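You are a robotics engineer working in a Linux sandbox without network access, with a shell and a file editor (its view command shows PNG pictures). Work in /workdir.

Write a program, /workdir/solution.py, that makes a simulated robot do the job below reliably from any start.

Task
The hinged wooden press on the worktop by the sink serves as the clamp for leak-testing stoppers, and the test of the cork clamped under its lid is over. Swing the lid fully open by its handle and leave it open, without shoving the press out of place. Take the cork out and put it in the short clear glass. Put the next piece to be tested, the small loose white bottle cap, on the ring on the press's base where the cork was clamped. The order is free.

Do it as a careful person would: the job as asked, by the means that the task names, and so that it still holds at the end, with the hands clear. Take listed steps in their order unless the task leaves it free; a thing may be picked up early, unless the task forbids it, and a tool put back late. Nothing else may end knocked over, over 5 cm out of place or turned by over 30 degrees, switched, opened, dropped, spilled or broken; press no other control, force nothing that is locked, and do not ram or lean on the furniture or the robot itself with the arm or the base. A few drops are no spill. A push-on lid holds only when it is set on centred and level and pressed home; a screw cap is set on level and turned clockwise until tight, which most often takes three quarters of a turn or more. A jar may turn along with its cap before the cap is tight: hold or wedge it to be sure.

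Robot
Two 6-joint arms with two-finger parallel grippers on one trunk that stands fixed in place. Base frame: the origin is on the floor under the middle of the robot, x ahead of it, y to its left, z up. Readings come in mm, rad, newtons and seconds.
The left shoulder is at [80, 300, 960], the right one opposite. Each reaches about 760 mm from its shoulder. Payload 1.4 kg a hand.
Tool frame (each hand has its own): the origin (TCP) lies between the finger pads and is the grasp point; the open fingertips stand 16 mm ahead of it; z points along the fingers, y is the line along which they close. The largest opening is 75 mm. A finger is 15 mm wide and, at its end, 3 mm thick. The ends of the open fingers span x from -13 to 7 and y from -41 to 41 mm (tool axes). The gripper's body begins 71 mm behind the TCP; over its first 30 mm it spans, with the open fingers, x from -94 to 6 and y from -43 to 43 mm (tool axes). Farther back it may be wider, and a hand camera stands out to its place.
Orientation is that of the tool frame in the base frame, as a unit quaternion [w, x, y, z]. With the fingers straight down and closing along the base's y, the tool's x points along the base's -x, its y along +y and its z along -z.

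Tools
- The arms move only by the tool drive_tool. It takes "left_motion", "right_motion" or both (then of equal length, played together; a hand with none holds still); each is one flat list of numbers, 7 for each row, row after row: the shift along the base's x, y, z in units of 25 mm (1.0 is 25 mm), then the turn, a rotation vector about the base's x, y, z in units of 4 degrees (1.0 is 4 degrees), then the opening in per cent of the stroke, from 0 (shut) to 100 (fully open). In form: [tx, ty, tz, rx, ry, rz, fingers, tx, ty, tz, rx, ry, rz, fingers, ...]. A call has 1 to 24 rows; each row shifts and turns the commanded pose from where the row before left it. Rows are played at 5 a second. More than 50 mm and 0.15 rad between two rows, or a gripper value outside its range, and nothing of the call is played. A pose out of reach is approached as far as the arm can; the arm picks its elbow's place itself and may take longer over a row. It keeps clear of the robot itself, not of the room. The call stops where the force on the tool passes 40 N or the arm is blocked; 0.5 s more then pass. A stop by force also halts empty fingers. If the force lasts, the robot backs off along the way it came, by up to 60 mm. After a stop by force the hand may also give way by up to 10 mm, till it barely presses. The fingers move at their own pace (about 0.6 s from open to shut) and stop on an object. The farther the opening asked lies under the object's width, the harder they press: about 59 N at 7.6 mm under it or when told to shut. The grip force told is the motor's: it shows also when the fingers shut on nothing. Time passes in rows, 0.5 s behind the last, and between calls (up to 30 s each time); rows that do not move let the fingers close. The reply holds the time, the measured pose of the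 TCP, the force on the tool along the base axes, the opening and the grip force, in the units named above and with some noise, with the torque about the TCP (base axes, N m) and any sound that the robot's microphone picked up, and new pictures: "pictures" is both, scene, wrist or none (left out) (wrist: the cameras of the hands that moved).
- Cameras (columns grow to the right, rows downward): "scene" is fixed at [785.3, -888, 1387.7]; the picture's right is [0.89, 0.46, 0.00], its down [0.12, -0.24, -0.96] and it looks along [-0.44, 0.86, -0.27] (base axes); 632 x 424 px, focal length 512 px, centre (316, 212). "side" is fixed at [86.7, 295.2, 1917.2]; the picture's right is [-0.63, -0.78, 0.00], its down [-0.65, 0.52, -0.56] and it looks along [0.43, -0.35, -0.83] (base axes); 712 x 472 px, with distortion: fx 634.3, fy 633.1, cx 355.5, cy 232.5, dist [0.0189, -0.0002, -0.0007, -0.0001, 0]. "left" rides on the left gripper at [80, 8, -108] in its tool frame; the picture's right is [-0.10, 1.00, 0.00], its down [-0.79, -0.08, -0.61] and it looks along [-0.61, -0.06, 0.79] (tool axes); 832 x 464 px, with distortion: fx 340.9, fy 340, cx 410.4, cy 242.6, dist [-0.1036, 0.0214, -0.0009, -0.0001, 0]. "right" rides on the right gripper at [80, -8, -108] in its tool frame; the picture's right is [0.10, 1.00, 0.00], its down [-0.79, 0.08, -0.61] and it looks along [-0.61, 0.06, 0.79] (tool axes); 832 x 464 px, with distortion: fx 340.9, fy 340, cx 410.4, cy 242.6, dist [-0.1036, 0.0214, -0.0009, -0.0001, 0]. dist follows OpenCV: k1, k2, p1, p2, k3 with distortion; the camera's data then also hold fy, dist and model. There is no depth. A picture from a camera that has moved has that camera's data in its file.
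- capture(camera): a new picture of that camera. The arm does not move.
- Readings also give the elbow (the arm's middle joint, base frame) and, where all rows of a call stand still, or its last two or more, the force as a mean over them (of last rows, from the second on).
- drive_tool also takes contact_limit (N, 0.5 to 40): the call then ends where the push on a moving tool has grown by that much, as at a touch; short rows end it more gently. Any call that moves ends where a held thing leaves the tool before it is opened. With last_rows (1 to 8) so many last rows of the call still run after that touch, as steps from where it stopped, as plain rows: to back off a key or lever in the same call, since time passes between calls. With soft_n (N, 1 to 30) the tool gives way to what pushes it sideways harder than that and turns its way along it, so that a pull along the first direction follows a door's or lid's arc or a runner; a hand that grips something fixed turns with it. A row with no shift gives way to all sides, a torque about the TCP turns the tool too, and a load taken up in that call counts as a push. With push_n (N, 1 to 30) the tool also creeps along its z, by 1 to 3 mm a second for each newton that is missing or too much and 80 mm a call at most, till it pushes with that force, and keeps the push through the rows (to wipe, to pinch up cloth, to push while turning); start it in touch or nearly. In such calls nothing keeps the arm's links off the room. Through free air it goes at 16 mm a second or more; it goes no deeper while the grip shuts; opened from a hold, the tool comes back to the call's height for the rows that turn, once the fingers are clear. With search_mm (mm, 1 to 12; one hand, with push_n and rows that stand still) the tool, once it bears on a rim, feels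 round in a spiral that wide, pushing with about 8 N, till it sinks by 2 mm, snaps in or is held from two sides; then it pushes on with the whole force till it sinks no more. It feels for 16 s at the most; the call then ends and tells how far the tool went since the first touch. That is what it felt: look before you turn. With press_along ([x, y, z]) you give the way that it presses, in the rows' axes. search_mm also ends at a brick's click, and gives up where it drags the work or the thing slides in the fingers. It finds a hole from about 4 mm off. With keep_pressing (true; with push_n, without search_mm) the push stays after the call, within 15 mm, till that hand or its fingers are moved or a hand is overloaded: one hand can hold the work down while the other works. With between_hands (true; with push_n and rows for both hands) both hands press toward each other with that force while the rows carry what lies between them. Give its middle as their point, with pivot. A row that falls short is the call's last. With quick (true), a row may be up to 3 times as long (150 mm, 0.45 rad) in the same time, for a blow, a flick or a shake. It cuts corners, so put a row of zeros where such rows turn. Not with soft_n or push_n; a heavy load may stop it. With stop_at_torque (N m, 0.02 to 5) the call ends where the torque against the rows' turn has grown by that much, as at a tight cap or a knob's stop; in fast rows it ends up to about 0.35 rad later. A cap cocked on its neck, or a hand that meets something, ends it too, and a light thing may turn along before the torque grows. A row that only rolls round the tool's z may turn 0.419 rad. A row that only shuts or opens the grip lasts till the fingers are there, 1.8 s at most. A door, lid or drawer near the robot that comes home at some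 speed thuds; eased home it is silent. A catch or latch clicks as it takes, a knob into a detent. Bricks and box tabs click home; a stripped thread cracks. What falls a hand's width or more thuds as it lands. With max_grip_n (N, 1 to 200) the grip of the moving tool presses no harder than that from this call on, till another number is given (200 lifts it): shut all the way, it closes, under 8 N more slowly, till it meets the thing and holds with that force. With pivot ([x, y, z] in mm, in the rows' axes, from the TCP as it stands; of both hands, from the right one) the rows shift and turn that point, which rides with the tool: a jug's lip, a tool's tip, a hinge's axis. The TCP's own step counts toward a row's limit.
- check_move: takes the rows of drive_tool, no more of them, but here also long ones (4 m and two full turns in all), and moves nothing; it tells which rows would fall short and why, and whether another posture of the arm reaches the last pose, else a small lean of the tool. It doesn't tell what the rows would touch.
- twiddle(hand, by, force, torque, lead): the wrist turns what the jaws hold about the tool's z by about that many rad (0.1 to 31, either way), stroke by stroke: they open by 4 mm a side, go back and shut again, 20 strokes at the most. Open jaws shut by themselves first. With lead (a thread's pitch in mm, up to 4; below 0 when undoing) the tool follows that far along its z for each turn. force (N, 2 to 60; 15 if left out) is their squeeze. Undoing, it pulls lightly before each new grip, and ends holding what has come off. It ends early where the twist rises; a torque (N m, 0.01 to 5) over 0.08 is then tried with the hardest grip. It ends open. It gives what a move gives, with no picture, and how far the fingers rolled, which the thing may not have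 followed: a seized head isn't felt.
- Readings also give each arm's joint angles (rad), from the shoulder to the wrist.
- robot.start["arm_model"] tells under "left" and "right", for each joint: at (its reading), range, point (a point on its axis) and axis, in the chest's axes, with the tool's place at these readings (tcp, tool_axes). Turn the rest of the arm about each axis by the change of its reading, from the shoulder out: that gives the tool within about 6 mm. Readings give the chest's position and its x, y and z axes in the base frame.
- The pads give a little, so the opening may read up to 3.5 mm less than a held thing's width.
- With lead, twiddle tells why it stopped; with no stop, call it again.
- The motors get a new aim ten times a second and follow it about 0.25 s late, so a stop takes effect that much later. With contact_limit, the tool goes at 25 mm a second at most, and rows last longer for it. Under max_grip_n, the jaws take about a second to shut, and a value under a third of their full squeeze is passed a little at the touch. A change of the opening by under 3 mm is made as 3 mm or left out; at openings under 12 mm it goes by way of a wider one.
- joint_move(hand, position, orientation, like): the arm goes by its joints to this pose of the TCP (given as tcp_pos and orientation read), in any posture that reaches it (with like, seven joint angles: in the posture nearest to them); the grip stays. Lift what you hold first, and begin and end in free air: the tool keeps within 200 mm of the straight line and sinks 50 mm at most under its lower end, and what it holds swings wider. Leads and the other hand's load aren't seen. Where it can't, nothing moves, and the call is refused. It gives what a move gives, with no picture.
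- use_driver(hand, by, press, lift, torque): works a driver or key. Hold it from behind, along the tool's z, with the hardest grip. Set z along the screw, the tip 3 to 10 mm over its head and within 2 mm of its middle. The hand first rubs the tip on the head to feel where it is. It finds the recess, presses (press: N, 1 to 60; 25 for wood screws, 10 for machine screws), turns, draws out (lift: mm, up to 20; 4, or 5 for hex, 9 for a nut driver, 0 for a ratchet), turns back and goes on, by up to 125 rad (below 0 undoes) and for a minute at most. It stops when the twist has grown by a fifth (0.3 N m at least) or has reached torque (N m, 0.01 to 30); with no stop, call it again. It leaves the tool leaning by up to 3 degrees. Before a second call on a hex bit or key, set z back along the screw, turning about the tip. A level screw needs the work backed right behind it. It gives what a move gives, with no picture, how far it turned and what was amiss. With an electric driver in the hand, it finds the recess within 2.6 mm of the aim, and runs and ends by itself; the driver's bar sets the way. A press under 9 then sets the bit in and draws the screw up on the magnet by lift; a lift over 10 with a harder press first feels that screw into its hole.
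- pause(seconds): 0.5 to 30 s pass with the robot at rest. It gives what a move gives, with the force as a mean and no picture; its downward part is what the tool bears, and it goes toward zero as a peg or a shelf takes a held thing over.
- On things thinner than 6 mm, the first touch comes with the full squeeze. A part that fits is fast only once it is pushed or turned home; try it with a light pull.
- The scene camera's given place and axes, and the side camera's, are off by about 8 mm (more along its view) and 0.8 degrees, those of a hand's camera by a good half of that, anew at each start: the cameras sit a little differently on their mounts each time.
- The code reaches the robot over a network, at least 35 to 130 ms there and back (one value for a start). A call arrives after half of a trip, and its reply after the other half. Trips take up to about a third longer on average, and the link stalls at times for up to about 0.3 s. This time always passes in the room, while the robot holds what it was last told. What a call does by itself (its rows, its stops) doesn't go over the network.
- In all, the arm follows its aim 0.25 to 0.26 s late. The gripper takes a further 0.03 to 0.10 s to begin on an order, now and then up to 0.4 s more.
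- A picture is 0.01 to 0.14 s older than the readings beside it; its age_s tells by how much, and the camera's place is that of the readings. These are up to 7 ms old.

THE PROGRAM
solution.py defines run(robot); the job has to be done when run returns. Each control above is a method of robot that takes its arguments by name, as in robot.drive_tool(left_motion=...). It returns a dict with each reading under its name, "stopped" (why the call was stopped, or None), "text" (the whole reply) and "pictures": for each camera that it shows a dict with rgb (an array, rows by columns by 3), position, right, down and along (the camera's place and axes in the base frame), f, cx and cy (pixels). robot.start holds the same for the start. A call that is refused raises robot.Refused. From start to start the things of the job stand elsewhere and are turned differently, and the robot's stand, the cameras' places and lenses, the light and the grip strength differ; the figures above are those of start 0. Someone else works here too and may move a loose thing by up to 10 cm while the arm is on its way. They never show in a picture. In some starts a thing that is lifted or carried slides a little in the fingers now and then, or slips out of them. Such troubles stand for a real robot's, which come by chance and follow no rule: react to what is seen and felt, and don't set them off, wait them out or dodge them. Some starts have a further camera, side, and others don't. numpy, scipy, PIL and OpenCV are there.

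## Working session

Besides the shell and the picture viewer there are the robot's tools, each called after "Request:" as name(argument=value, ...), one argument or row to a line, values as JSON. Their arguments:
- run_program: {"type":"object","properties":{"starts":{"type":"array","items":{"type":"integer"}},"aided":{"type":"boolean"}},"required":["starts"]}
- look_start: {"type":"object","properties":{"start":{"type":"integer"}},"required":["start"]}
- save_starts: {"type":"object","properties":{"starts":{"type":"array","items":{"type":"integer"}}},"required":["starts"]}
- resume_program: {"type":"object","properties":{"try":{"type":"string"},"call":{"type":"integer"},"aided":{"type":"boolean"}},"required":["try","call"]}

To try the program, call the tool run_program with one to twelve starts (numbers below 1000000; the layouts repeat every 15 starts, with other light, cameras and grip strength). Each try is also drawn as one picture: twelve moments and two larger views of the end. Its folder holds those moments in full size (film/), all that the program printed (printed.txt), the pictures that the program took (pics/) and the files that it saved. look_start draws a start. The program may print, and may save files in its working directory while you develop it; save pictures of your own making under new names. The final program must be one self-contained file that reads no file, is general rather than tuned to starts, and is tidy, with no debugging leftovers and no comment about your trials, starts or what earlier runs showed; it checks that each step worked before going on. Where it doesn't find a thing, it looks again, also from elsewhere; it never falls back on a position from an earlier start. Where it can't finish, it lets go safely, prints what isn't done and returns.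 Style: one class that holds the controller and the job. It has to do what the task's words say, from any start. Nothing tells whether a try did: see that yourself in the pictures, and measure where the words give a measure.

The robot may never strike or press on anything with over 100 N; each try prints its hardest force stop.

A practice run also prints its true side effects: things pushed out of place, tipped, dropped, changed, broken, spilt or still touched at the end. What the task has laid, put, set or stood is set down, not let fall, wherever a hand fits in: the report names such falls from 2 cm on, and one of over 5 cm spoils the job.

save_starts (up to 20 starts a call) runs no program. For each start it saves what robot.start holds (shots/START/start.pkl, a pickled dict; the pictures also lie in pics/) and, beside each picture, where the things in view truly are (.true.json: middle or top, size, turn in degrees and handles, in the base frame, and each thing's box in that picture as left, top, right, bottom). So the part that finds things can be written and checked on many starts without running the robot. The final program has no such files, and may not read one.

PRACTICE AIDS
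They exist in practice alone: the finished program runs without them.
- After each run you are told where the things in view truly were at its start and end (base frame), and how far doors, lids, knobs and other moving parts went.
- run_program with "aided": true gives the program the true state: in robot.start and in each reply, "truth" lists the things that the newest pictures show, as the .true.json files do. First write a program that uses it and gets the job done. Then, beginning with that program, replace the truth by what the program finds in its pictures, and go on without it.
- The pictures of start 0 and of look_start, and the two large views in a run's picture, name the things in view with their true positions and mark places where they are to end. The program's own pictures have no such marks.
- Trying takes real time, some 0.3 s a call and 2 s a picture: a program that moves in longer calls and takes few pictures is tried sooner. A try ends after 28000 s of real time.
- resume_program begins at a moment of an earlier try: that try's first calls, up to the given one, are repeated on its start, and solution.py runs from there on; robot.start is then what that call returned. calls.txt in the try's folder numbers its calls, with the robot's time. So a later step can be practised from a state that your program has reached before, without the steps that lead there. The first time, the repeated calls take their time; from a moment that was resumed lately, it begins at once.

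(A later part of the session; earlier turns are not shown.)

```bash
cd /workdir; cat > dev_list.py <<'E'
import pickle, json, glob, numpy as np, sys
for n in map(int,sys.argv[1:]):
    s=pickle.load(open(f'shots/{n}/start.pkl','rb'))
    th={}
    for f in glob.glob(f'shots/{n}/pics/*.true.json'):
        for t in json.load(open(f))['things']: th[t['name']]=t
    print('==',n,list(s['pictures']),s['left_tcp_pos'],s['right_tcp_pos'],s['chest position'])
    for k,t in th.items():
        print('    ',{a:b for a,b in t.items() if a not in('box','moves')})
    for c,p in s['pictures'].items():
        if c in('scene','side'): print('      cam',c,p['position'],p['along'],p['f'],p['rgb'].shape)
E
python3 dev_list.py $(seq 0 19)
```

```text
== 0 ['scene', 'right', 'left', 'side'] [305.5, 298.4, 1033.2] [235.4, -460.4, 1034.6] [0.1, -0.0, 960.2]
     {'name': 'plantain press lid', 'centre': [591.0, 6.0, 994.0], 'handles': [[469.0, -64.0, 1032.0]], 'axis': [-0.5, 0.87, 0.0], 'pivot': [677.0, 56.0, 956.0], 'now': 14.5, 'shut_open': [0.0, 112.0]}
     {'name': 'bottle cork', 'centre': [597.0, 10.0, 963.0], 'size': [24.0, 24.0, 30.0], 'yaw': -90.0, 'tilt': 0, 'foot_top_z': [948.0, 978.0]}
     {'name': 'rum glass', 'centre': [385.0, 236.0, 958.0], 'size': [72.0, 70.0, 75.0], 'yaw': -137.0, 'tilt': 0, 'foot_top_z': [920.0, 995.0]}
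     {'name': 'lid', 'centre': [520.0, -250.0, 928.0], 'size': [32.0, 32.0, 16.0], 'yaw': -90.0, 'tilt': 0, 'foot_top_z': [920.0, 936.0]}
     {'name': 'ring on the plantain press', 'top': [597.0, 10.0, 948.0], 'size': [70.0, 70.0], 'yaw': 120.0}
     {'name': 'cutlery cupboard left drawer', 'centre': [519.0, 230.0, 765.0], 'handles': [[295.0, 230.0, 784.0]], 'axis': [-1.0, 0.0, 0.0], 'now': 0.0, 'shut_open': [0.0, 420.0]}
     {'name': 'plantain press', 'centre': [562.0, -11.0, 948.0], 'size': [138.0, 298.0, 56.0], 'yaw': -60.0, 'tilt': 0, 'foot_top_z': [920.0, 976.0]}
      cam scene [ 785.3 -888.  1387.7] [-0.4406  0.8569 -0.2675] 511.7 (424, 632, 3)
      cam side [  86.7  295.2 1917.2] [ 0.4333 -0.3495 -0.8307] 634.3 (472, 712, 3)
== 1 ['scene', 'right', 'left', 'side'] [319.9, 297.5, 1030.7] [236.7, -463.6, 1034.6] [-0.0, 0.1, 959.9]
     {'name': 'plantain press lid', 'centre': [591.0, 6.0, 994.0], 'handles': [[469.0, -64.0, 1032.0]], 'axis': [-0.5, 0.87, 0.0], 'pivot': [677.0, 56.0, 956.0], 'now': 14.5, 'shut_open': [0.0, 112.0]}
     {'name': 'bottle cork', 'centre': [597.0, 10.0, 963.0], 'size': [24.0, 24.0, 30.0], 'yaw': -90.0, 'tilt': 0, 'foot_top_z': [948.0, 978.0]}
     {'name': 'rum glass', 'centre': [495.0, 265.0, 958.0], 'size': [72.0, 70.0, 75.0], 'yaw': -39.0, 'tilt': 0, 'foot_top_z': [920.0, 995.0]}
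     {'name': 'lid', 'centre': [520.0, -250.0, 928.0], 'size': [32.0, 32.0, 16.0], 'yaw': -90.0, 'tilt': 0, 'foot_top_z': [920.0, 936.0]}
     {'name': 'ring on the plantain press', 'top': [597.0, 10.0, 948.0], 'size': [70.0, 70.0], 'yaw': 120.0}
     {'name': 'cutlery cupboard left drawer', 'centre': [519.0, 230.0, 765.0], 'handles': [[295.0, 230.0, 784.0]], 'axis': [-1.0, 0.0, 0.0], 'now': 0.0, 'shut_open': [0.0, 420.0]}
     {'name': 'plantain press', 'centre': [562.0, -11.0, 948.0], 'size': [138.0, 298.0, 56.0], 'yaw': -60.0, 'tilt': 0, 'foot_top_z': [920.0, 976.0]}
      cam scene [  817.1 -1272.   1430. ] [-0.2504  0.9435 -0.2173] 582.5 (424, 632, 3)
      cam side [ 505.1  469.  1924.2] [-0.054  -0.4396 -0.8966] 630.4 (472, 712, 3)
== 2 ['scene', 'right', 'left', 'side'] [298.6, 244.1, 1033.7] [235.2, -461.1, 1034.0] [0.0, -0.1, 959.9]
     {'name': 'plantain press lid', 'centre': [591.0, 6.0, 994.0], 'handles': [[469.0, -64.0, 1032.0]], 'axis': [-0.5, 0.87, 0.0], 'pivot': [677.0, 56.0, 956.0], 'now': 14.5, 'shut_open': [0.0, 112.0]}
     {'name': 'bottle cork', 'centre': [597.0, 10.0, 963.0], 'size': [24.0, 24.0, 30.0], 'yaw': -90.0, 'tilt': 0, 'foot_top_z': [948.0, 978.0]}
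     {'name': 'rum glass', 'centre': [531.0, 257.0, 958.0], 'size': [72.0, 70.0, 75.0], 'yaw': -16.0, 'tilt': 0, 'foot_top_z': [920.0, 995.0]}
     {'name': 'lid', 'centre': [520.0, -250.0, 928.0], 'size': [32.0, 32.0, 16.0], 'yaw': -90.0, 'tilt': 0, 'foot_top_z': [920.0, 936.0]}
     {'name': 'ring on the plantain press', 'top': [597.0, 10.0, 948.0], 'size': [70.0, 70.0], 'yaw': 120.0}
     {'name': 'cutlery cupboard left drawer', 'centre': [519.0, 230.0, 765.0], 'handles': [[295.0, 230.0, 784.0]], 'axis': [-1.0, 0.0, 0.0], 'now': 0.0, 'shut_open': [0.0, 420.0]}
     {'name': 'plantain press', 'centre': [562.0, -11.0, 948.0], 'size': [138.0, 298.0, 56.0], 'yaw': -60.0, 'tilt': 0, 'foot_top_z': [920.0, 976.0]}
      cam scene [  142.  -1248.7  1567.6] [ 0.227   0.9113 -0.3436] 582.5 (424, 632, 3)
      cam side [ 290.4  685.9 2174.1] [ 0.141  -0.5155 -0.8452] 634.3 (472, 712, 3)
== 3 ['scene', 'right', 'left', 'side'] [305.6, 298.0, 1032.5] [236.7, -463.4, 1034.5] [0.1, -0.0, 960.0]
     {'name': 'plantain press lid', 'centre': [591.0, 6.0, 994.0], 'handles': [[469.0, -64.0, 1032.0]], 'axis': [-0.5, 0.87, 0.0], 'pivot': [677.0, 56.0, 956.0], 'now': 14.5, 'shut_open': [0.0, 112.0]}
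     {'name': 'bottle cork', 'centre': [597.0, 10.0, 963.0], 'size': [24.0, 24.0, 30.0], 'yaw': -90.0, 'tilt': 0, 'foot_top_z': [948.0, 978.0]}
     {'name': 'rum glass', 'centre': [379.0, 270.0, 958.0], 'size': [72.0, 70.0, 75.0], 'yaw': -54.0, 'tilt': 0, 'foot_top_z': [920.0, 995.0]}
     {'name': 'lid', 'centre': [520.0, -250.0, 928.0], 'size': [32.0, 32.0, 16.0], 'yaw': -90.0, 'tilt': 0, 'foot_top_z': [920.0, 936.0]}
     {'name': 'ring on the plantain press', 'top': [597.0, 10.0, 948.0], 'size': [70.0, 70.0], 'yaw': 120.0}
     {'name': 'cutlery cupboard left drawer', 'centre': [519.0, 230.0, 765.0], 'handles': [[295.0, 230.0, 784.0]], 'axis': [-1.0, 0.0, 0.0], 'now': 0.0, 'shut_open': [0.0, 420.0]}
     {'name': 'plantain press', 'centre': [562.0, -11.0, 948.0], 'size': [138.0, 298.0, 56.0], 'yaw': -60.0, 'tilt': 0, 'foot_top_z': [920.0, 976.0]}
      cam scene [  661.6 -1268.2  1468.6] [-0.1427  0.9568 -0.2532] 582.5 (424, 632, 3)
      cam side [ 823.4 -653.4 1746.8] [-0.3423  0.6736 -0.6551] 553.1 (472, 712, 3)
== 4 ['scene', 'right', 'left', 'side'] [305.7, 297.6, 1033.3] [236.8, -463.5, 1034.7] [-0.1, -0.1, 960.1]
     {'name': 'plantain press lid', 'centre': [591.0, 6.0, 994.0], 'handles': [[469.0, -64.0, 1032.0]], 'axis': [-0.5, 0.87, 0.0], 'pivot': [677.0, 56.0, 956.0], 'now': 14.5, 'shut_open': [0.0, 112.0]}
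     {'name': 'bottle cork', 'centre': [597.0, 10.0, 963.0], 'size': [24.0, 24.0, 30.0], 'yaw': -90.0, 'tilt': 0, 'foot_top_z': [948.0, 978.0]}
     {'name': 'rum glass', 'centre': [427.0, 268.0, 958.0], 'size': [72.0, 70.0, 75.0], 'yaw': -54.0, 'tilt': 0, 'foot_top_z': [920.0, 995.0]}
     {'name': 'lid', 'centre': [520.0, -250.0, 928.0], 'size': [32.0, 32.0, 16.0], 'yaw': -90.0, 'tilt': 0, 'foot_top_z': [920.0, 936.0]}
     {'name': 'ring on the plantain press', 'top': [597.0, 10.0, 948.0], 'size': [70.0, 70.0], 'yaw': 120.0}
     {'name': 'cutlery cupboard left drawer', 'centre': [519.0, 230.0, 765.0], 'handles': [[295.0, 230.0, 784.0]], 'axis': [-1.0, 0.0, 0.0], 'now': 0.0, 'shut_open': [0.0, 420.0]}
     {'name': 'plantain press', 'centre': [562.0, -11.0, 948.0], 'size': [138.0, 298.0, 56.0], 'yaw': -60.0, 'tilt': 0, 'foot_top_z': [920.0, 976.0]}
      cam scene [ 645.  -947.8 1332.2] [-0.1755  0.9629 -0.2048] 528.2 (424, 632, 3)
      cam side [ 420.5  633.5 1754. ] [ 0.0719 -0.6997 -0.7109] 545.5 (472, 712, 3)
== 5 ['scene', 'right', 'left', 'side'] [305.2, 300.3, 1032.9] [236.3, -463.1, 1034.8] [-0.1, 0.2, 959.9]
     {'name': 'plantain press lid', 'centre': [591.0, 6.0, 994.0], 'handles': [[469.0, -64.0, 1032.0]], 'axis': [-0.5, 0.87, 0.0], 'pivot': [677.0, 56.0, 956.0], 'now': 14.5, 'shut_open': [0.0, 112.0]}
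     {'name': 'bottle cork', 'centre': [597.0, 10.0, 963.0], 'size': [24.0, 24.0, 30.0], 'yaw': -90.0, 'tilt': 0, 'foot_top_z': [948.0, 978.0]}
     {'name': 'rum glass', 'centre': [491.0, 206.0, 958.0], 'size': [72.0, 70.0, 75.0], 'yaw': -81.0, 'tilt': 0, 'foot_top_z': [920.0, 995.0]}
     {'name': 'lid', 'centre': [520.0, -250.0, 928.0], 'size': [32.0, 32.0, 16.0], 'yaw': -90.0, 'tilt': 0, 'foot_top_z': [920.0, 936.0]}
     {'name': 'ring on the plantain press', 'top': [597.0, 10.0, 948.0], 'size': [70.0, 70.0], 'yaw': 120.0}
     {'name': 'cutlery cupboard left drawer', 'centre': [519.0, 230.0, 765.0], 'handles': [[295.0, 230.0, 784.0]], 'axis': [-1.0, 0.0, 0.0], 'now': 0.0, 'shut_open': [0.0, 420.0]}
     {'name': 'plantain press', 'centre': [562.0, -11.0, 948.0], 'size': [138.0, 298.0, 56.0], 'yaw': -60.0, 'tilt': 0, 'foot_top_z': [920.0, 976.0]}
      cam scene [ 500.7 -974.2 1380.3] [-0.0378  0.9675 -0.2499] 538.6 (424, 632, 3)
      cam side [ 348.   608.3 1769.4] [ 0.1477 -0.6802 -0.718 ] 564.7 (472, 712, 3)
== 6 ['scene', 'right', 'left', 'side'] [305.8, 301.9, 1033.1] [236.7, -463.1, 1034.6] [-0.1, -0.1, 960.0]
     {'name': 'plantain press lid', 'centre': [591.0, 6.0, 994.0], 'handles': [[469.0, -64.0, 1032.0]], 'axis': [-0.5, 0.87, 0.0], 'pivot': [677.0, 56.0, 956.0], 'now': 14.5, 'shut_open': [0.0, 112.0]}
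     {'name': 'bottle cork', 'centre': [597.0, 10.0, 963.0], 'size': [24.0, 24.0, 30.0], 'yaw': -90.0, 'tilt': 0, 'foot_top_z': [948.0, 978.0]}
     {'name': 'rum glass', 'centre': [423.0, 195.0, 958.0], 'size': [72.0, 70.0, 75.0], 'yaw': 72.0, 'tilt': 0, 'foot_top_z': [920.0, 995.0]}
     {'name': 'lid', 'centre': [520.0, -250.0, 928.0], 'size': [32.0, 32.0, 16.0], 'yaw': -90.0, 'tilt': 0, 'foot_top_z': [920.0, 936.0]}
     {'name': 'ring on the plantain press', 'top': [597.0, 10.0, 948.0], 'size': [70.0, 70.0], 'yaw': 120.0}
     {'name': 'cutlery cupboard left drawer', 'centre': [519.0, 230.0, 765.0], 'handles': [[295.0, 230.0, 784.0]], 'axis': [-1.0, 0.0, 0.0], 'now': 0.0, 'shut_open': [0.0, 420.0]}
     {'name': 'plantain press', 'centre': [562.0, -11.0, 948.0], 'size': [138.0, 298.0, 56.0], 'yaw': -60.0, 'tilt': 0, 'foot_top_z': [920.0, 976.0]}
      cam scene [ 618.5 -722.4 1794.5] [-0.1419  0.7043 -0.6955] 542.4 (424, 632, 3)
      cam side [ -15.1 -874.4 2031.9] [ 0.2757  0.6223 -0.7326] 596.5 (472, 712, 3)
== 7 ['scene', 'right', 'left', 'side'] [306.5, 302.7, 1032.9] [238.3, -460.7, 1034.1] [0.1, 0.1, 959.9]
     {'name': 'plantain press lid', 'centre': [591.0, 6.0, 994.0], 'handles': [[469.0, -64.0, 1032.0]], 'axis': [-0.5, 0.87, 0.0], 'pivot': [677.0, 56.0, 956.0], 'now': 14.5, 'shut_open': [0.0, 112.0]}
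     {'name': 'bottle cork', 'centre': [597.0, 10.0, 963.0], 'size': [24.0, 24.0, 30.0], 'yaw': -90.0, 'tilt': 0, 'foot_top_z': [948.0, 978.0]}
     {'name': 'rum glass', 'centre': [492.0, 214.0, 958.0], 'size': [72.0, 70.0, 75.0], 'yaw': 38.0, 'tilt': 0, 'foot_top_z': [920.0, 995.0]}
     {'name': 'lid', 'centre': [520.0, -250.0, 928.0], 'size': [32.0, 32.0, 16.0], 'yaw': -90.0, 'tilt': 0, 'foot_top_z': [920.0, 936.0]}
     {'name': 'ring on the plantain press', 'top': [597.0, 10.0, 948.0], 'size': [70.0, 70.0], 'yaw': 120.0}
     {'name': 'cutlery cupboard left drawer', 'centre': [519.0, 230.0, 765.0], 'handles': [[295.0, 230.0, 784.0]], 'axis': [-1.0, 0.0, 0.0], 'now': 0.0, 'shut_open': [0.0, 420.0]}
     {'name': 'plantain press', 'centre': [562.0, -11.0, 948.0], 'size': [138.0, 298.0, 56.0], 'yaw': -60.0, 'tilt': 0, 'foot_top_z': [920.0, 976.0]}
      cam scene [ 342.  -955.  1420.4] [ 0.1098  0.9511 -0.2889] 540.2 (424, 632, 3)
      cam side [ 374.7  560.1 1830.1] [ 0.1138 -0.6046 -0.7883] 574.8 (472, 712, 3)
== 8 ['scene', 'right', 'left', 'side'] [314.1, 301.6, 1032.9] [236.7, -462.3, 1034.3] [-0.1, 0.0, 960.0]
     {'name': 'plantain press lid', 'centre': [591.0, 6.0, 994.0], 'handles': [[469.0, -64.0, 1032.0]], 'axis': [-0.5, 0.87, 0.0], 'pivot': [677.0, 56.0, 956.0], 'now': 14.5, 'shut_open': [0.0, 112.0]}
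     {'name': 'bottle cork', 'centre': [597.0, 10.0, 963.0], 'size': [24.0, 24.0, 30.0], 'yaw': -90.0, 'tilt': 0, 'foot_top_z': [948.0, 978.0]}
     {'name': 'rum glass', 'centre': [441.0, 268.0, 958.0], 'size': [72.0, 70.0, 75.0], 'yaw': -97.0, 'tilt': 0, 'foot_top_z': [920.0, 995.0]}
     {'name': 'lid', 'centre': [520.0, -250.0, 928.0], 'size': [32.0, 32.0, 16.0], 'yaw': -90.0, 'tilt': 0, 'foot_top_z': [920.0, 936.0]}
     {'name': 'ring on the plantain press', 'top': [597.0, 10.0, 948.0], 'size': [70.0, 70.0], 'yaw': 120.0}
     {'name': 'cutlery cupboard left drawer', 'centre': [519.0, 230.0, 765.0], 'handles': [[295.0, 230.0, 784.0]], 'axis': [-1.0, 0.0, 0.0], 'now': 0.0, 'shut_open': [0.0, 420.0]}
     {'name': 'plantain press', 'centre': [562.0, -11.0, 948.0], 'size': [138.0, 298.0, 56.0], 'yaw': -60.0, 'tilt': 0, 'foot_top_z': [920.0, 976.0]}
      cam scene [ 285.2 -943.8 1412.9] [ 0.155   0.9469 -0.2817] 540.0 (424, 632, 3)
      cam side [ 341.   630.2 1741.6] [ 0.153  -0.6916 -0.7059] 511.1 (472, 712, 3)
== 9 ['scene', 'right', 'left', 'side'] [306.2, 300.6, 1033.6] [236.7, -463.8, 1035.0] [0.0, 0.2, 960.0]
     {'name': 'plantain press lid', 'centre': [591.0, 6.0, 994.0], 'handles': [[469.0, -64.0, 1032.0]], 'axis': [-0.5, 0.87, 0.0], 'pivot': [677.0, 56.0, 956.0], 'now': 14.5, 'shut_open': [0.0, 112.0]}
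     {'name': 'bottle cork', 'centre': [597.0, 10.0, 963.0], 'size': [24.0, 24.0, 30.0], 'yaw': -90.0, 'tilt': 0, 'foot_top_z': [948.0, 978.0]}
     {'name': 'rum glass', 'centre': [364.0, 222.0, 958.0], 'size': [72.0, 70.0, 75.0], 'yaw': 20.0, 'tilt': 0, 'foot_top_z': [920.0, 995.0]}
     {'name': 'lid', 'centre': [520.0, -250.0, 928.0], 'size': [32.0, 32.0, 16.0], 'yaw': -90.0, 'tilt': 0, 'foot_top_z': [920.0, 936.0]}
     {'name': 'ring on the plantain press', 'top': [597.0, 10.0, 948.0], 'size': [70.0, 70.0], 'yaw': 120.0}
     {'name': 'cutlery cupboard left drawer', 'centre': [519.0, 230.0, 765.0], 'handles': [[295.0, 230.0, 784.0]], 'axis': [-1.0, 0.0, 0.0], 'now': 0.0, 'shut_open': [0.0, 420.0]}
     {'name': 'plantain press', 'centre': [562.0, -11.0, 948.0], 'size': [138.0, 298.0, 56.0], 'yaw': -60.0, 'tilt': 0, 'foot_top_z': [920.0, 976.0]}
      cam scene [  635.3 -1638.8  1615.9] [-0.1061  0.9538 -0.2809] 582.5 (424, 632, 3)
      cam side [ 820.4 -647.3 1728.3] [-0.3419  0.6755 -0.6533] 555.6 (472, 712, 3)
== 10 ['scene', 'right', 'left', 'side'] [305.8, 300.6, 1032.7] [236.8, -462.8, 1034.6] [-0.2, 0.2, 960.1]
     {'name': 'plantain press lid', 'centre': [591.0, 6.0, 994.0], 'handles': [[469.0, -64.0, 1032.0]], 'axis': [-0.5, 0.87, 0.0], 'pivot': [677.0, 56.0, 956.0], 'now': 14.5, 'shut_open': [0.0, 112.0]}
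     {'name': 'bottle cork', 'centre': [597.0, 10.0, 963.0], 'size': [24.0, 24.0, 30.0], 'yaw': -90.0, 'tilt': 0, 'foot_top_z': [948.0, 978.0]}
     {'name': 'rum glass', 'centre': [524.0, 213.0, 958.0], 'size': [72.0, 70.0, 75.0], 'yaw': -177.0, 'tilt': 0, 'foot_top_z': [920.0, 995.0]}
     {'name': 'lid', 'centre': [520.0, -250.0, 928.0], 'size': [32.0, 32.0, 16.0], 'yaw': -90.0, 'tilt': 0, 'foot_top_z': [920.0, 936.0]}
     {'name': 'ring on the plantain press', 'top': [597.0, 10.0, 948.0], 'size': [70.0, 70.0], 'yaw': 120.0}
     {'name': 'cutlery cupboard left drawer', 'centre': [519.0, 230.0, 765.0], 'handles': [[295.0, 230.0, 784.0]], 'axis': [-1.0, 0.0, 0.0], 'now': 0.0, 'shut_open': [0.0, 420.0]}
     {'name': 'plantain press', 'centre': [562.0, -11.0, 948.0], 'size': [138.0, 298.0, 56.0], 'yaw': -60.0, 'tilt': 0, 'foot_top_z': [920.0, 976.0]}
      cam scene [  82.8  368.5 1872.9] [ 0.386  -0.4784 -0.7888] 582.5 (424, 632, 3)
      cam side [ 439.6 -680.7 1873.3] [ 0.0193  0.6598 -0.7512] 599.5 (472, 712, 3)
== 11 ['scene', 'right', 'left', 'side'] [306.3, 297.9, 1033.6] [237.3, -460.9, 1034.2] [-0.1, -0.1, 959.9]
     {'name': 'plantain press lid', 'centre': [591.0, 6.0, 994.0], 'handles': [[469.0, -64.0, 1032.0]], 'axis': [-0.5, 0.87, 0.0], 'pivot': [677.0, 56.0, 956.0], 'now': 14.5, 'shut_open': [0.0, 112.0]}
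     {'name': 'bottle cork', 'centre': [597.0, 10.0, 963.0], 'size': [24.0, 24.0, 30.0], 'yaw': -90.0, 'tilt': 0, 'foot_top_z': [948.0, 978.0]}
     {'name': 'rum glass', 'centre': [441.0, 224.0, 958.0], 'size': [72.0, 70.0, 75.0], 'yaw': 109.0, 'tilt': 0, 'foot_top_z': [920.0, 995.0]}
     {'name': 'lid', 'centre': [520.0, -250.0, 928.0], 'size': [32.0, 32.0, 16.0], 'yaw': -90.0, 'tilt': 0, 'foot_top_z': [920.0, 936.0]}
     {'name': 'ring on the plantain press', 'top': [597.0, 10.0, 948.0], 'size': [70.0, 70.0], 'yaw': 120.0}
     {'name': 'cutlery cupboard left drawer', 'centre': [519.0, 230.0, 765.0], 'handles': [[295.0, 230.0, 784.0]], 'axis': [-1.0, 0.0, 0.0], 'now': 0.0, 'shut_open': [0.0, 420.0]}
     {'name': 'plantain press', 'centre': [562.0, -11.0, 948.0], 'size': [138.0, 298.0, 56.0], 'yaw': -60.0, 'tilt': 0, 'foot_top_z': [920.0, 976.0]}
      cam scene [ 379.1  681.8 1659. ] [ 0.0677 -0.7846 -0.6163] 469.2 (424, 632, 3)
      cam side [ 542.5 -866.1 1631.9] [-0.076   0.8527 -0.5169] 568.8 (472, 712, 3)
== 12 ['scene', 'right', 'left', 'side'] [308.8, 297.8, 1033.0] [237.0, -463.1, 1034.7] [-0.2, -0.0, 960.1]
     {'name': 'plantain press lid', 'centre': [591.0, 56.0, 994.0], 'handles': [[469.0, -14.0, 1032.0]], 'axis': [-0.5, 0.87, 0.0], 'pivot': [677.0, 106.0, 956.0], 'now': 14.5, 'shut_open': [0.0, 112.0]}
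     {'name': 'bottle cork', 'centre': [597.0, 60.0, 963.0], 'size': [24.0, 24.0, 30.0], 'yaw': -90.0, 'tilt': 0, 'foot_top_z': [948.0, 978.0]}
     {'name': 'rum glass', 'centre': [387.0, 273.0, 958.0], 'size': [72.0, 70.0, 75.0], 'yaw': 32.0, 'tilt': 0, 'foot_top_z': [920.0, 995.0]}
     {'name': 'lid', 'centre': [520.0, -200.0, 928.0], 'size': [32.0, 32.0, 16.0], 'yaw': -90.0, 'tilt': 0, 'foot_top_z': [920.0, 936.0]}
     {'name': 'ring on the plantain press', 'top': [597.0, 60.0, 948.0], 'size': [70.0, 70.0], 'yaw': 120.0}
     {'name': 'cutlery cupboard left drawer', 'centre': [519.0, 280.0, 765.0], 'handles': [[295.0, 280.0, 784.0]], 'axis': [-1.0, 0.0, 0.0], 'now': 0.0, 'shut_open': [0.0, 420.0]}
     {'name': 'plantain press', 'centre': [562.0, 39.0, 948.0], 'size': [138.0, 298.0, 56.0], 'yaw': -60.0, 'tilt': 0, 'foot_top_z': [920.0, 976.0]}
      cam scene [  682.8 -1266.7  1443.1] [-0.1551  0.9621 -0.2242] 582.5 (424, 632, 3)
      cam side [ 628.5 -556.1 1913.7] [-0.207   0.5761 -0.7908] 575.2 (472, 712, 3)
== 13 ['scene', 'right', 'left', 'side'] [305.1, 297.3, 1032.9] [236.4, -463.0, 1034.6] [0.1, -0.1, 960.0]
     {'name': 'plantain press lid', 'centre': [591.0, 6.0, 994.0], 'handles': [[469.0, -64.0, 1032.0]], 'axis': [-0.5, 0.87, 0.0], 'pivot': [677.0, 56.0, 956.0], 'now': 14.5, 'shut_open': [0.0, 112.0]}
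     {'name': 'bottle cork', 'centre': [597.0, 10.0, 963.0], 'size': [24.0, 24.0, 30.0], 'yaw': -90.0, 'tilt': 0, 'foot_top_z': [948.0, 978.0]}
     {'name': 'rum glass', 'centre': [386.0, 262.0, 958.0], 'size': [72.0, 70.0, 75.0], 'yaw': 63.0, 'tilt': 0, 'foot_top_z': [920.0, 995.0]}
     {'name': 'lid', 'centre': [520.0, -250.0, 928.0], 'size': [32.0, 32.0, 16.0], 'yaw': -90.0, 'tilt': 0, 'foot_top_z': [920.0, 936.0]}
     {'name': 'ring on the plantain press', 'top': [597.0, 10.0, 948.0], 'size': [70.0, 70.0], 'yaw': 120.0}
     {'name': 'cutlery cupboard left drawer', 'centre': [519.0, 230.0, 765.0], 'handles': [[295.0, 230.0, 784.0]], 'axis': [-1.0, 0.0, 0.0], 'now': 0.0, 'shut_open': [0.0, 420.0]}
     {'name': 'plantain press', 'centre': [562.0, -11.0, 948.0], 'size': [138.0, 298.0, 56.0], 'yaw': -60.0, 'tilt': 0, 'foot_top_z': [920.0, 976.0]}
      cam scene [  428.7 -1636.3  1714.9] [ 0.0218  0.9416 -0.336 ] 582.5 (424, 632, 3)
      cam side [ 497.7  509.2 1858.4] [-0.0114 -0.5241 -0.8516] 561.7 (472, 712, 3)
== 14 ['scene', 'right', 'left', 'side'] [311.4, 299.2, 1033.4] [236.4, -462.5, 1034.4] [0.1, 0.2, 959.9]
     {'name': 'plantain press lid', 'centre': [591.0, 6.0, 994.0], 'handles': [[469.0, -64.0, 1032.0]], 'axis': [-0.5, 0.87, 0.0], 'pivot': [677.0, 56.0, 956.0], 'now': 14.5, 'shut_open': [0.0, 112.0]}
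     {'name': 'bottle cork', 'centre': [597.0, 10.0, 963.0], 'size': [24.0, 24.0, 30.0], 'yaw': -90.0, 'tilt': 0, 'foot_top_z': [948.0, 978.0]}
     {'name': 'rum glass', 'centre': [561.0, 257.0, 958.0], 'size': [72.0, 70.0, 75.0], 'yaw': 0.0, 'tilt': 0, 'foot_top_z': [920.0, 995.0]}
     {'name': 'lid', 'centre': [520.0, -250.0, 928.0], 'size': [32.0, 32.0, 16.0], 'yaw': -90.0, 'tilt': 0, 'foot_top_z': [920.0, 936.0]}
     {'name': 'ring on the plantain press', 'top': [597.0, 10.0, 948.0], 'size': [70.0, 70.0], 'yaw': 120.0}
     {'name': 'cutlery cupboard left drawer', 'centre': [519.0, 230.0, 765.0], 'handles': [[295.0, 230.0, 784.0]], 'axis': [-1.0, 0.0, 0.0], 'now': 0.0, 'shut_open': [0.0, 420.0]}
     {'name': 'plantain press', 'centre': [562.0, -11.0, 948.0], 'size': [138.0, 298.0, 56.0], 'yaw': -60.0, 'tilt': 0, 'foot_top_z': [920.0, 976.0]}
      cam scene [ 833.1 -913.5 1349.2] [-0.4726  0.8546 -0.2152] 537.1 (424, 632, 3)
      cam side [ 384.9  557.8 1829.6] [ 0.1026 -0.5971 -0.7956] 559.5 (472, 712, 3)
== 15 ['scene', 'right', 'left', 'side'] [305.6, 298.5, 1033.1] [235.4, -460.1, 1034.5] [-0.1, -0.1, 959.9]
     {'name': 'plantain press lid', 'centre': [591.0, 6.0, 994.0], 'handles': [[469.0, -64.0, 1032.0]], 'axis': [-0.5, 0.87, 0.0], 'pivot': [677.0, 56.0, 956.0], 'now': 14.5, 'shut_open': [0.0, 112.0]}
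     {'name': 'bottle cork', 'centre': [597.0, 10.0, 963.0], 'size': [24.0, 24.0, 30.0], 'yaw': -90.0, 'tilt': 0, 'foot_top_z': [948.0, 978.0]}
     {'name': 'rum glass', 'centre': [385.0, 236.0, 958.0], 'size': [72.0, 70.0, 75.0], 'yaw': -137.0, 'tilt': 0, 'foot_top_z': [920.0, 995.0]}
     {'name': 'lid', 'centre': [520.0, -250.0, 928.0], 'size': [32.0, 32.0, 16.0], 'yaw': -90.0, 'tilt': 0, 'foot_top_z': [920.0, 936.0]}
     {'name': 'ring on the plantain press', 'top': [597.0, 10.0, 948.0], 'size': [70.0, 70.0], 'yaw': 120.0}
     {'name': 'cutlery cupboard left drawer', 'centre': [519.0, 230.0, 765.0], 'handles': [[295.0, 230.0, 784.0]], 'axis': [-1.0, 0.0, 0.0], 'now': 0.0, 'shut_open': [0.0, 420.0]}
     {'name': 'plantain press', 'centre': [562.0, -11.0, 948.0], 'size': [138.0, 298.0, 56.0], 'yaw': -60.0, 'tilt': 0, 'foot_top_z': [920.0, 976.0]}
      cam scene [ 312.  -607.2 1904.8] [ 0.0921  0.6132 -0.7845] 547.6 (424, 632, 3)
      cam side [ 149.7  364.6 1904.4] [ 0.3676 -0.4329 -0.8231] 634.3 (472, 712, 3)
== 16 ['scene', 'right', 'left', 'side'] [320.3, 300.6, 1029.9] [236.6, -463.4, 1034.6] [0.0, 0.0, 960.0]
     {'name': 'plantain press lid', 'centre': [591.0, 6.0, 994.0], 'handles': [[469.0, -64.0, 1032.0]], 'axis': [-0.5, 0.87, 0.0], 'pivot': [677.0, 56.0, 956.0], 'now': 14.5, 'shut_open': [0.0, 112.0]}
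     {'name': 'bottle cork', 'centre': [597.0, 10.0, 963.0], 'size': [24.0, 24.0, 30.0], 'yaw': -90.0, 'tilt': 0, 'foot_top_z': [948.0, 978.0]}
     {'name': 'rum glass', 'centre': [495.0, 265.0, 958.0], 'size': [72.0, 70.0, 75.0], 'yaw': -39.0, 'tilt': 0, 'foot_top_z': [920.0, 995.0]}
     {'name': 'lid', 'centre': [520.0, -250.0, 928.0], 'size': [32.0, 32.0, 16.0], 'yaw': -90.0, 'tilt': 0, 'foot_top_z': [920.0, 936.0]}
     {'name': 'ring on the plantain press', 'top': [597.0, 10.0, 948.0], 'size': [70.0, 70.0], 'yaw': 120.0}
     {'name': 'cutlery cupboard left drawer', 'centre': [519.0, 230.0, 765.0], 'handles': [[295.0, 230.0, 784.0]], 'axis': [-1.0, 0.0, 0.0], 'now': 0.0, 'shut_open': [0.0, 420.0]}
     {'name': 'plantain press', 'centre': [562.0, -11.0, 948.0], 'size': [138.0, 298.0, 56.0], 'yaw': -60.0, 'tilt': 0, 'foot_top_z': [920.0, 976.0]}
      cam scene [  694.1 -1298.5  1437.5] [-0.163   0.9611 -0.223 ] 582.5 (424, 632, 3)
      cam side [ 406.2  603.6 1800.2] [ 0.0724 -0.6334 -0.7704] 521.3 (472, 712, 3)
== 17 ['scene', 'right', 'left', 'side'] [305.9, 298.2, 1033.6] [236.6, -459.1, 1033.6] [-0.2, -0.0, 960.1]
     {'name': 'plantain press lid', 'centre': [591.0, 6.0, 994.0], 'handles': [[469.0, -64.0, 1032.0]], 'axis': [-0.5, 0.87, 0.0], 'pivot': [677.0, 56.0, 956.0], 'now': 14.5, 'shut_open': [0.0, 112.0]}
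     {'name': 'bottle cork', 'centre': [597.0, 10.0, 963.0], 'size': [24.0, 24.0, 30.0], 'yaw': -90.0, 'tilt': 0, 'foot_top_z': [948.0, 978.0]}
     {'name': 'rum glass', 'centre': [531.0, 257.0, 958.0], 'size': [72.0, 70.0, 75.0], 'yaw': -16.0, 'tilt': 0, 'foot_top_z': [920.0, 995.0]}
     {'name': 'lid', 'centre': [520.0, -250.0, 928.0], 'size': [32.0, 32.0, 16.0], 'yaw': -90.0, 'tilt': 0, 'foot_top_z': [920.0, 936.0]}
     {'name': 'ring on the plantain press', 'top': [597.0, 10.0, 948.0], 'size': [70.0, 70.0], 'yaw': 120.0}
     {'name': 'cutlery cupboard left drawer', 'centre': [519.0, 230.0, 765.0], 'handles': [[295.0, 230.0, 784.0]], 'axis': [-1.0, 0.0, 0.0], 'now': 0.0, 'shut_open': [0.0, 420.0]}
     {'name': 'plantain press', 'centre': [562.0, -11.0, 948.0], 'size': [138.0, 298.0, 56.0], 'yaw': -60.0, 'tilt': 0, 'foot_top_z': [920.0, 976.0]}
      cam scene [ 403.1  643.6 1738.3] [ 0.0891 -0.7041 -0.7045] 471.8 (424, 632, 3)
      cam side [ 826.8 -728.  1739.1] [-0.4298  0.6489 -0.6279] 614.7 (472, 712, 3)
== 18 ['scene', 'right', 'left', 'side'] [305.5, 299.8, 1032.5] [236.5, -463.3, 1034.6] [0.0, -0.1, 959.9]
     {'name': 'plantain press lid', 'centre': [591.0, 6.0, 994.0], 'handles': [[469.0, -64.0, 1032.0]], 'axis': [-0.5, 0.87, 0.0], 'pivot': [677.0, 56.0, 956.0], 'now': 14.5, 'shut_open': [0.0, 112.0]}
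     {'name': 'bottle cork', 'centre': [597.0, 10.0, 963.0], 'size': [24.0, 24.0, 30.0], 'yaw': -90.0, 'tilt': 0, 'foot_top_z': [948.0, 978.0]}
     {'name': 'rum glass', 'centre': [379.0, 270.0, 958.0], 'size': [72.0, 70.0, 75.0], 'yaw': -54.0, 'tilt': 0, 'foot_top_z': [920.0, 995.0]}
     {'name': 'lid', 'centre': [520.0, -250.0, 928.0], 'size': [32.0, 32.0, 16.0], 'yaw': -90.0, 'tilt': 0, 'foot_top_z': [920.0, 936.0]}
     {'name': 'ring on the plantain press', 'top': [597.0, 10.0, 948.0], 'size': [70.0, 70.0], 'yaw': 120.0}
     {'name': 'cutlery cupboard left drawer', 'centre': [519.0, 230.0, 765.0], 'handles': [[295.0, 230.0, 784.0]], 'axis': [-1.0, 0.0, 0.0], 'now': 0.0, 'shut_open': [0.0, 420.0]}
     {'name': 'plantain press', 'centre': [562.0, -11.0, 948.0], 'size': [138.0, 298.0, 56.0], 'yaw': -60.0, 'tilt': 0, 'foot_top_z': [920.0, 976.0]}
      cam scene [ 623.4 -942.5 1316. ] [-0.1571  0.9692 -0.1899] 523.6 (424, 632, 3)
      cam side [ 787.8 -549.6 1856.7] [-0.3696  0.5415 -0.7551] 550.7 (472, 712, 3)
== 19 ['scene', 'right', 'left', 'side'] [305.7, 301.3, 1033.1] [236.9, -463.4, 1034.8] [-0.0, 0.1, 959.9]
     {'name': 'plantain press lid', 'centre': [591.0, 6.0, 994.0], 'handles': [[469.0, -64.0, 1032.0]], 'axis': [-0.5, 0.87, 0.0], 'pivot': [677.0, 56.0, 956.0], 'now': 14.5, 'shut_open': [0.0, 112.0]}
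     {'name': 'bottle cork', 'centre': [597.0, 10.0, 963.0], 'size': [24.0, 24.0, 30.0], 'yaw': -90.0, 'tilt': 0, 'foot_top_z': [948.0, 978.0]}
     {'name': 'rum glass', 'centre': [427.0, 268.0, 958.0], 'size': [72.0, 70.0, 75.0], 'yaw': -54.0, 'tilt': 0, 'foot_top_z': [920.0, 995.0]}
     {'name': 'lid', 'centre': [520.0, -250.0, 928.0], 'size': [32.0, 32.0, 16.0], 'yaw': -90.0, 'tilt': 0, 'foot_top_z': [920.0, 936.0]}
     {'name': 'ring on the plantain press', 'top': [597.0, 10.0, 948.0], 'size': [70.0, 70.0], 'yaw': 120.0}
     {'name': 'cutlery cupboard left drawer', 'centre': [519.0, 230.0, 765.0], 'handles': [[295.0, 230.0, 784.0]], 'axis': [-1.0, 0.0, 0.0], 'now': 0.0, 'shut_open': [0.0, 420.0]}
     {'name': 'plantain press', 'centre': [562.0, -11.0, 948.0], 'size': [138.0, 298.0, 56.0], 'yaw': -60.0, 'tilt': 0, 'foot_top_z': [920.0, 976.0]}
      cam scene [  897.6 -1222.5  1435. ] [-0.3125  0.9228 -0.2252] 582.5 (424, 632, 3)
      cam side [ 249.3  589.6 1770.8] [ 0.2475 -0.6522 -0.7165] 542.7 (472, 712, 3)
```

```bash
cd /workdir; mkdir -p dev; cat > dev/mont.py <<'E'
import sys, cv2, numpy as np
def mont(files,out,cols=3,w=640):
    ims=[]
    for f in files:
        im=cv2.imread(f) if isinstance(f,str) else f
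        if im is None: im=np.zeros((100,150,3),np.uint8)
        h=int(im.shape[0]*w/im.shape[1]); im=cv2.resize(im,(w,h),interpolation=cv2.INTER_AREA if w<im.shape[1] else cv2.INTER_CUBIC)
        if isinstance(f,str): cv2.putText(im,f[-40:],(4,14),0,0.45,(0,255,255),1)
        ims.append(im)
    H=max(i.shape[0] for i in ims)
    ims=[np.pad(i,((0,H-i.shape[0]),(0,0),(0,0))) for i in ims]
    while len(ims)%cols: ims.append(np.zeros_like(ims[0]))
    cv2.imwrite(out,np.vstack([np.hstack(ims[i:i+cols]) for i in range(0,len(ims),cols)]))
if __name__=='__main__':
    mont(sys.argv[4:],sys.argv[1],int(sys.argv[2]),int(sys.argv[3]))
E
python3 dev/mont.py dev/m1.png 3 632 shots/{0,1,2,3,4,5,6,7,8}/pics/000_scene.png; python3 dev/mont.py dev/m2.png 3 632 shots/{0,1,2,3,4,5,6,7,8}/pics/000_side.png
```

```text
(no output)
```

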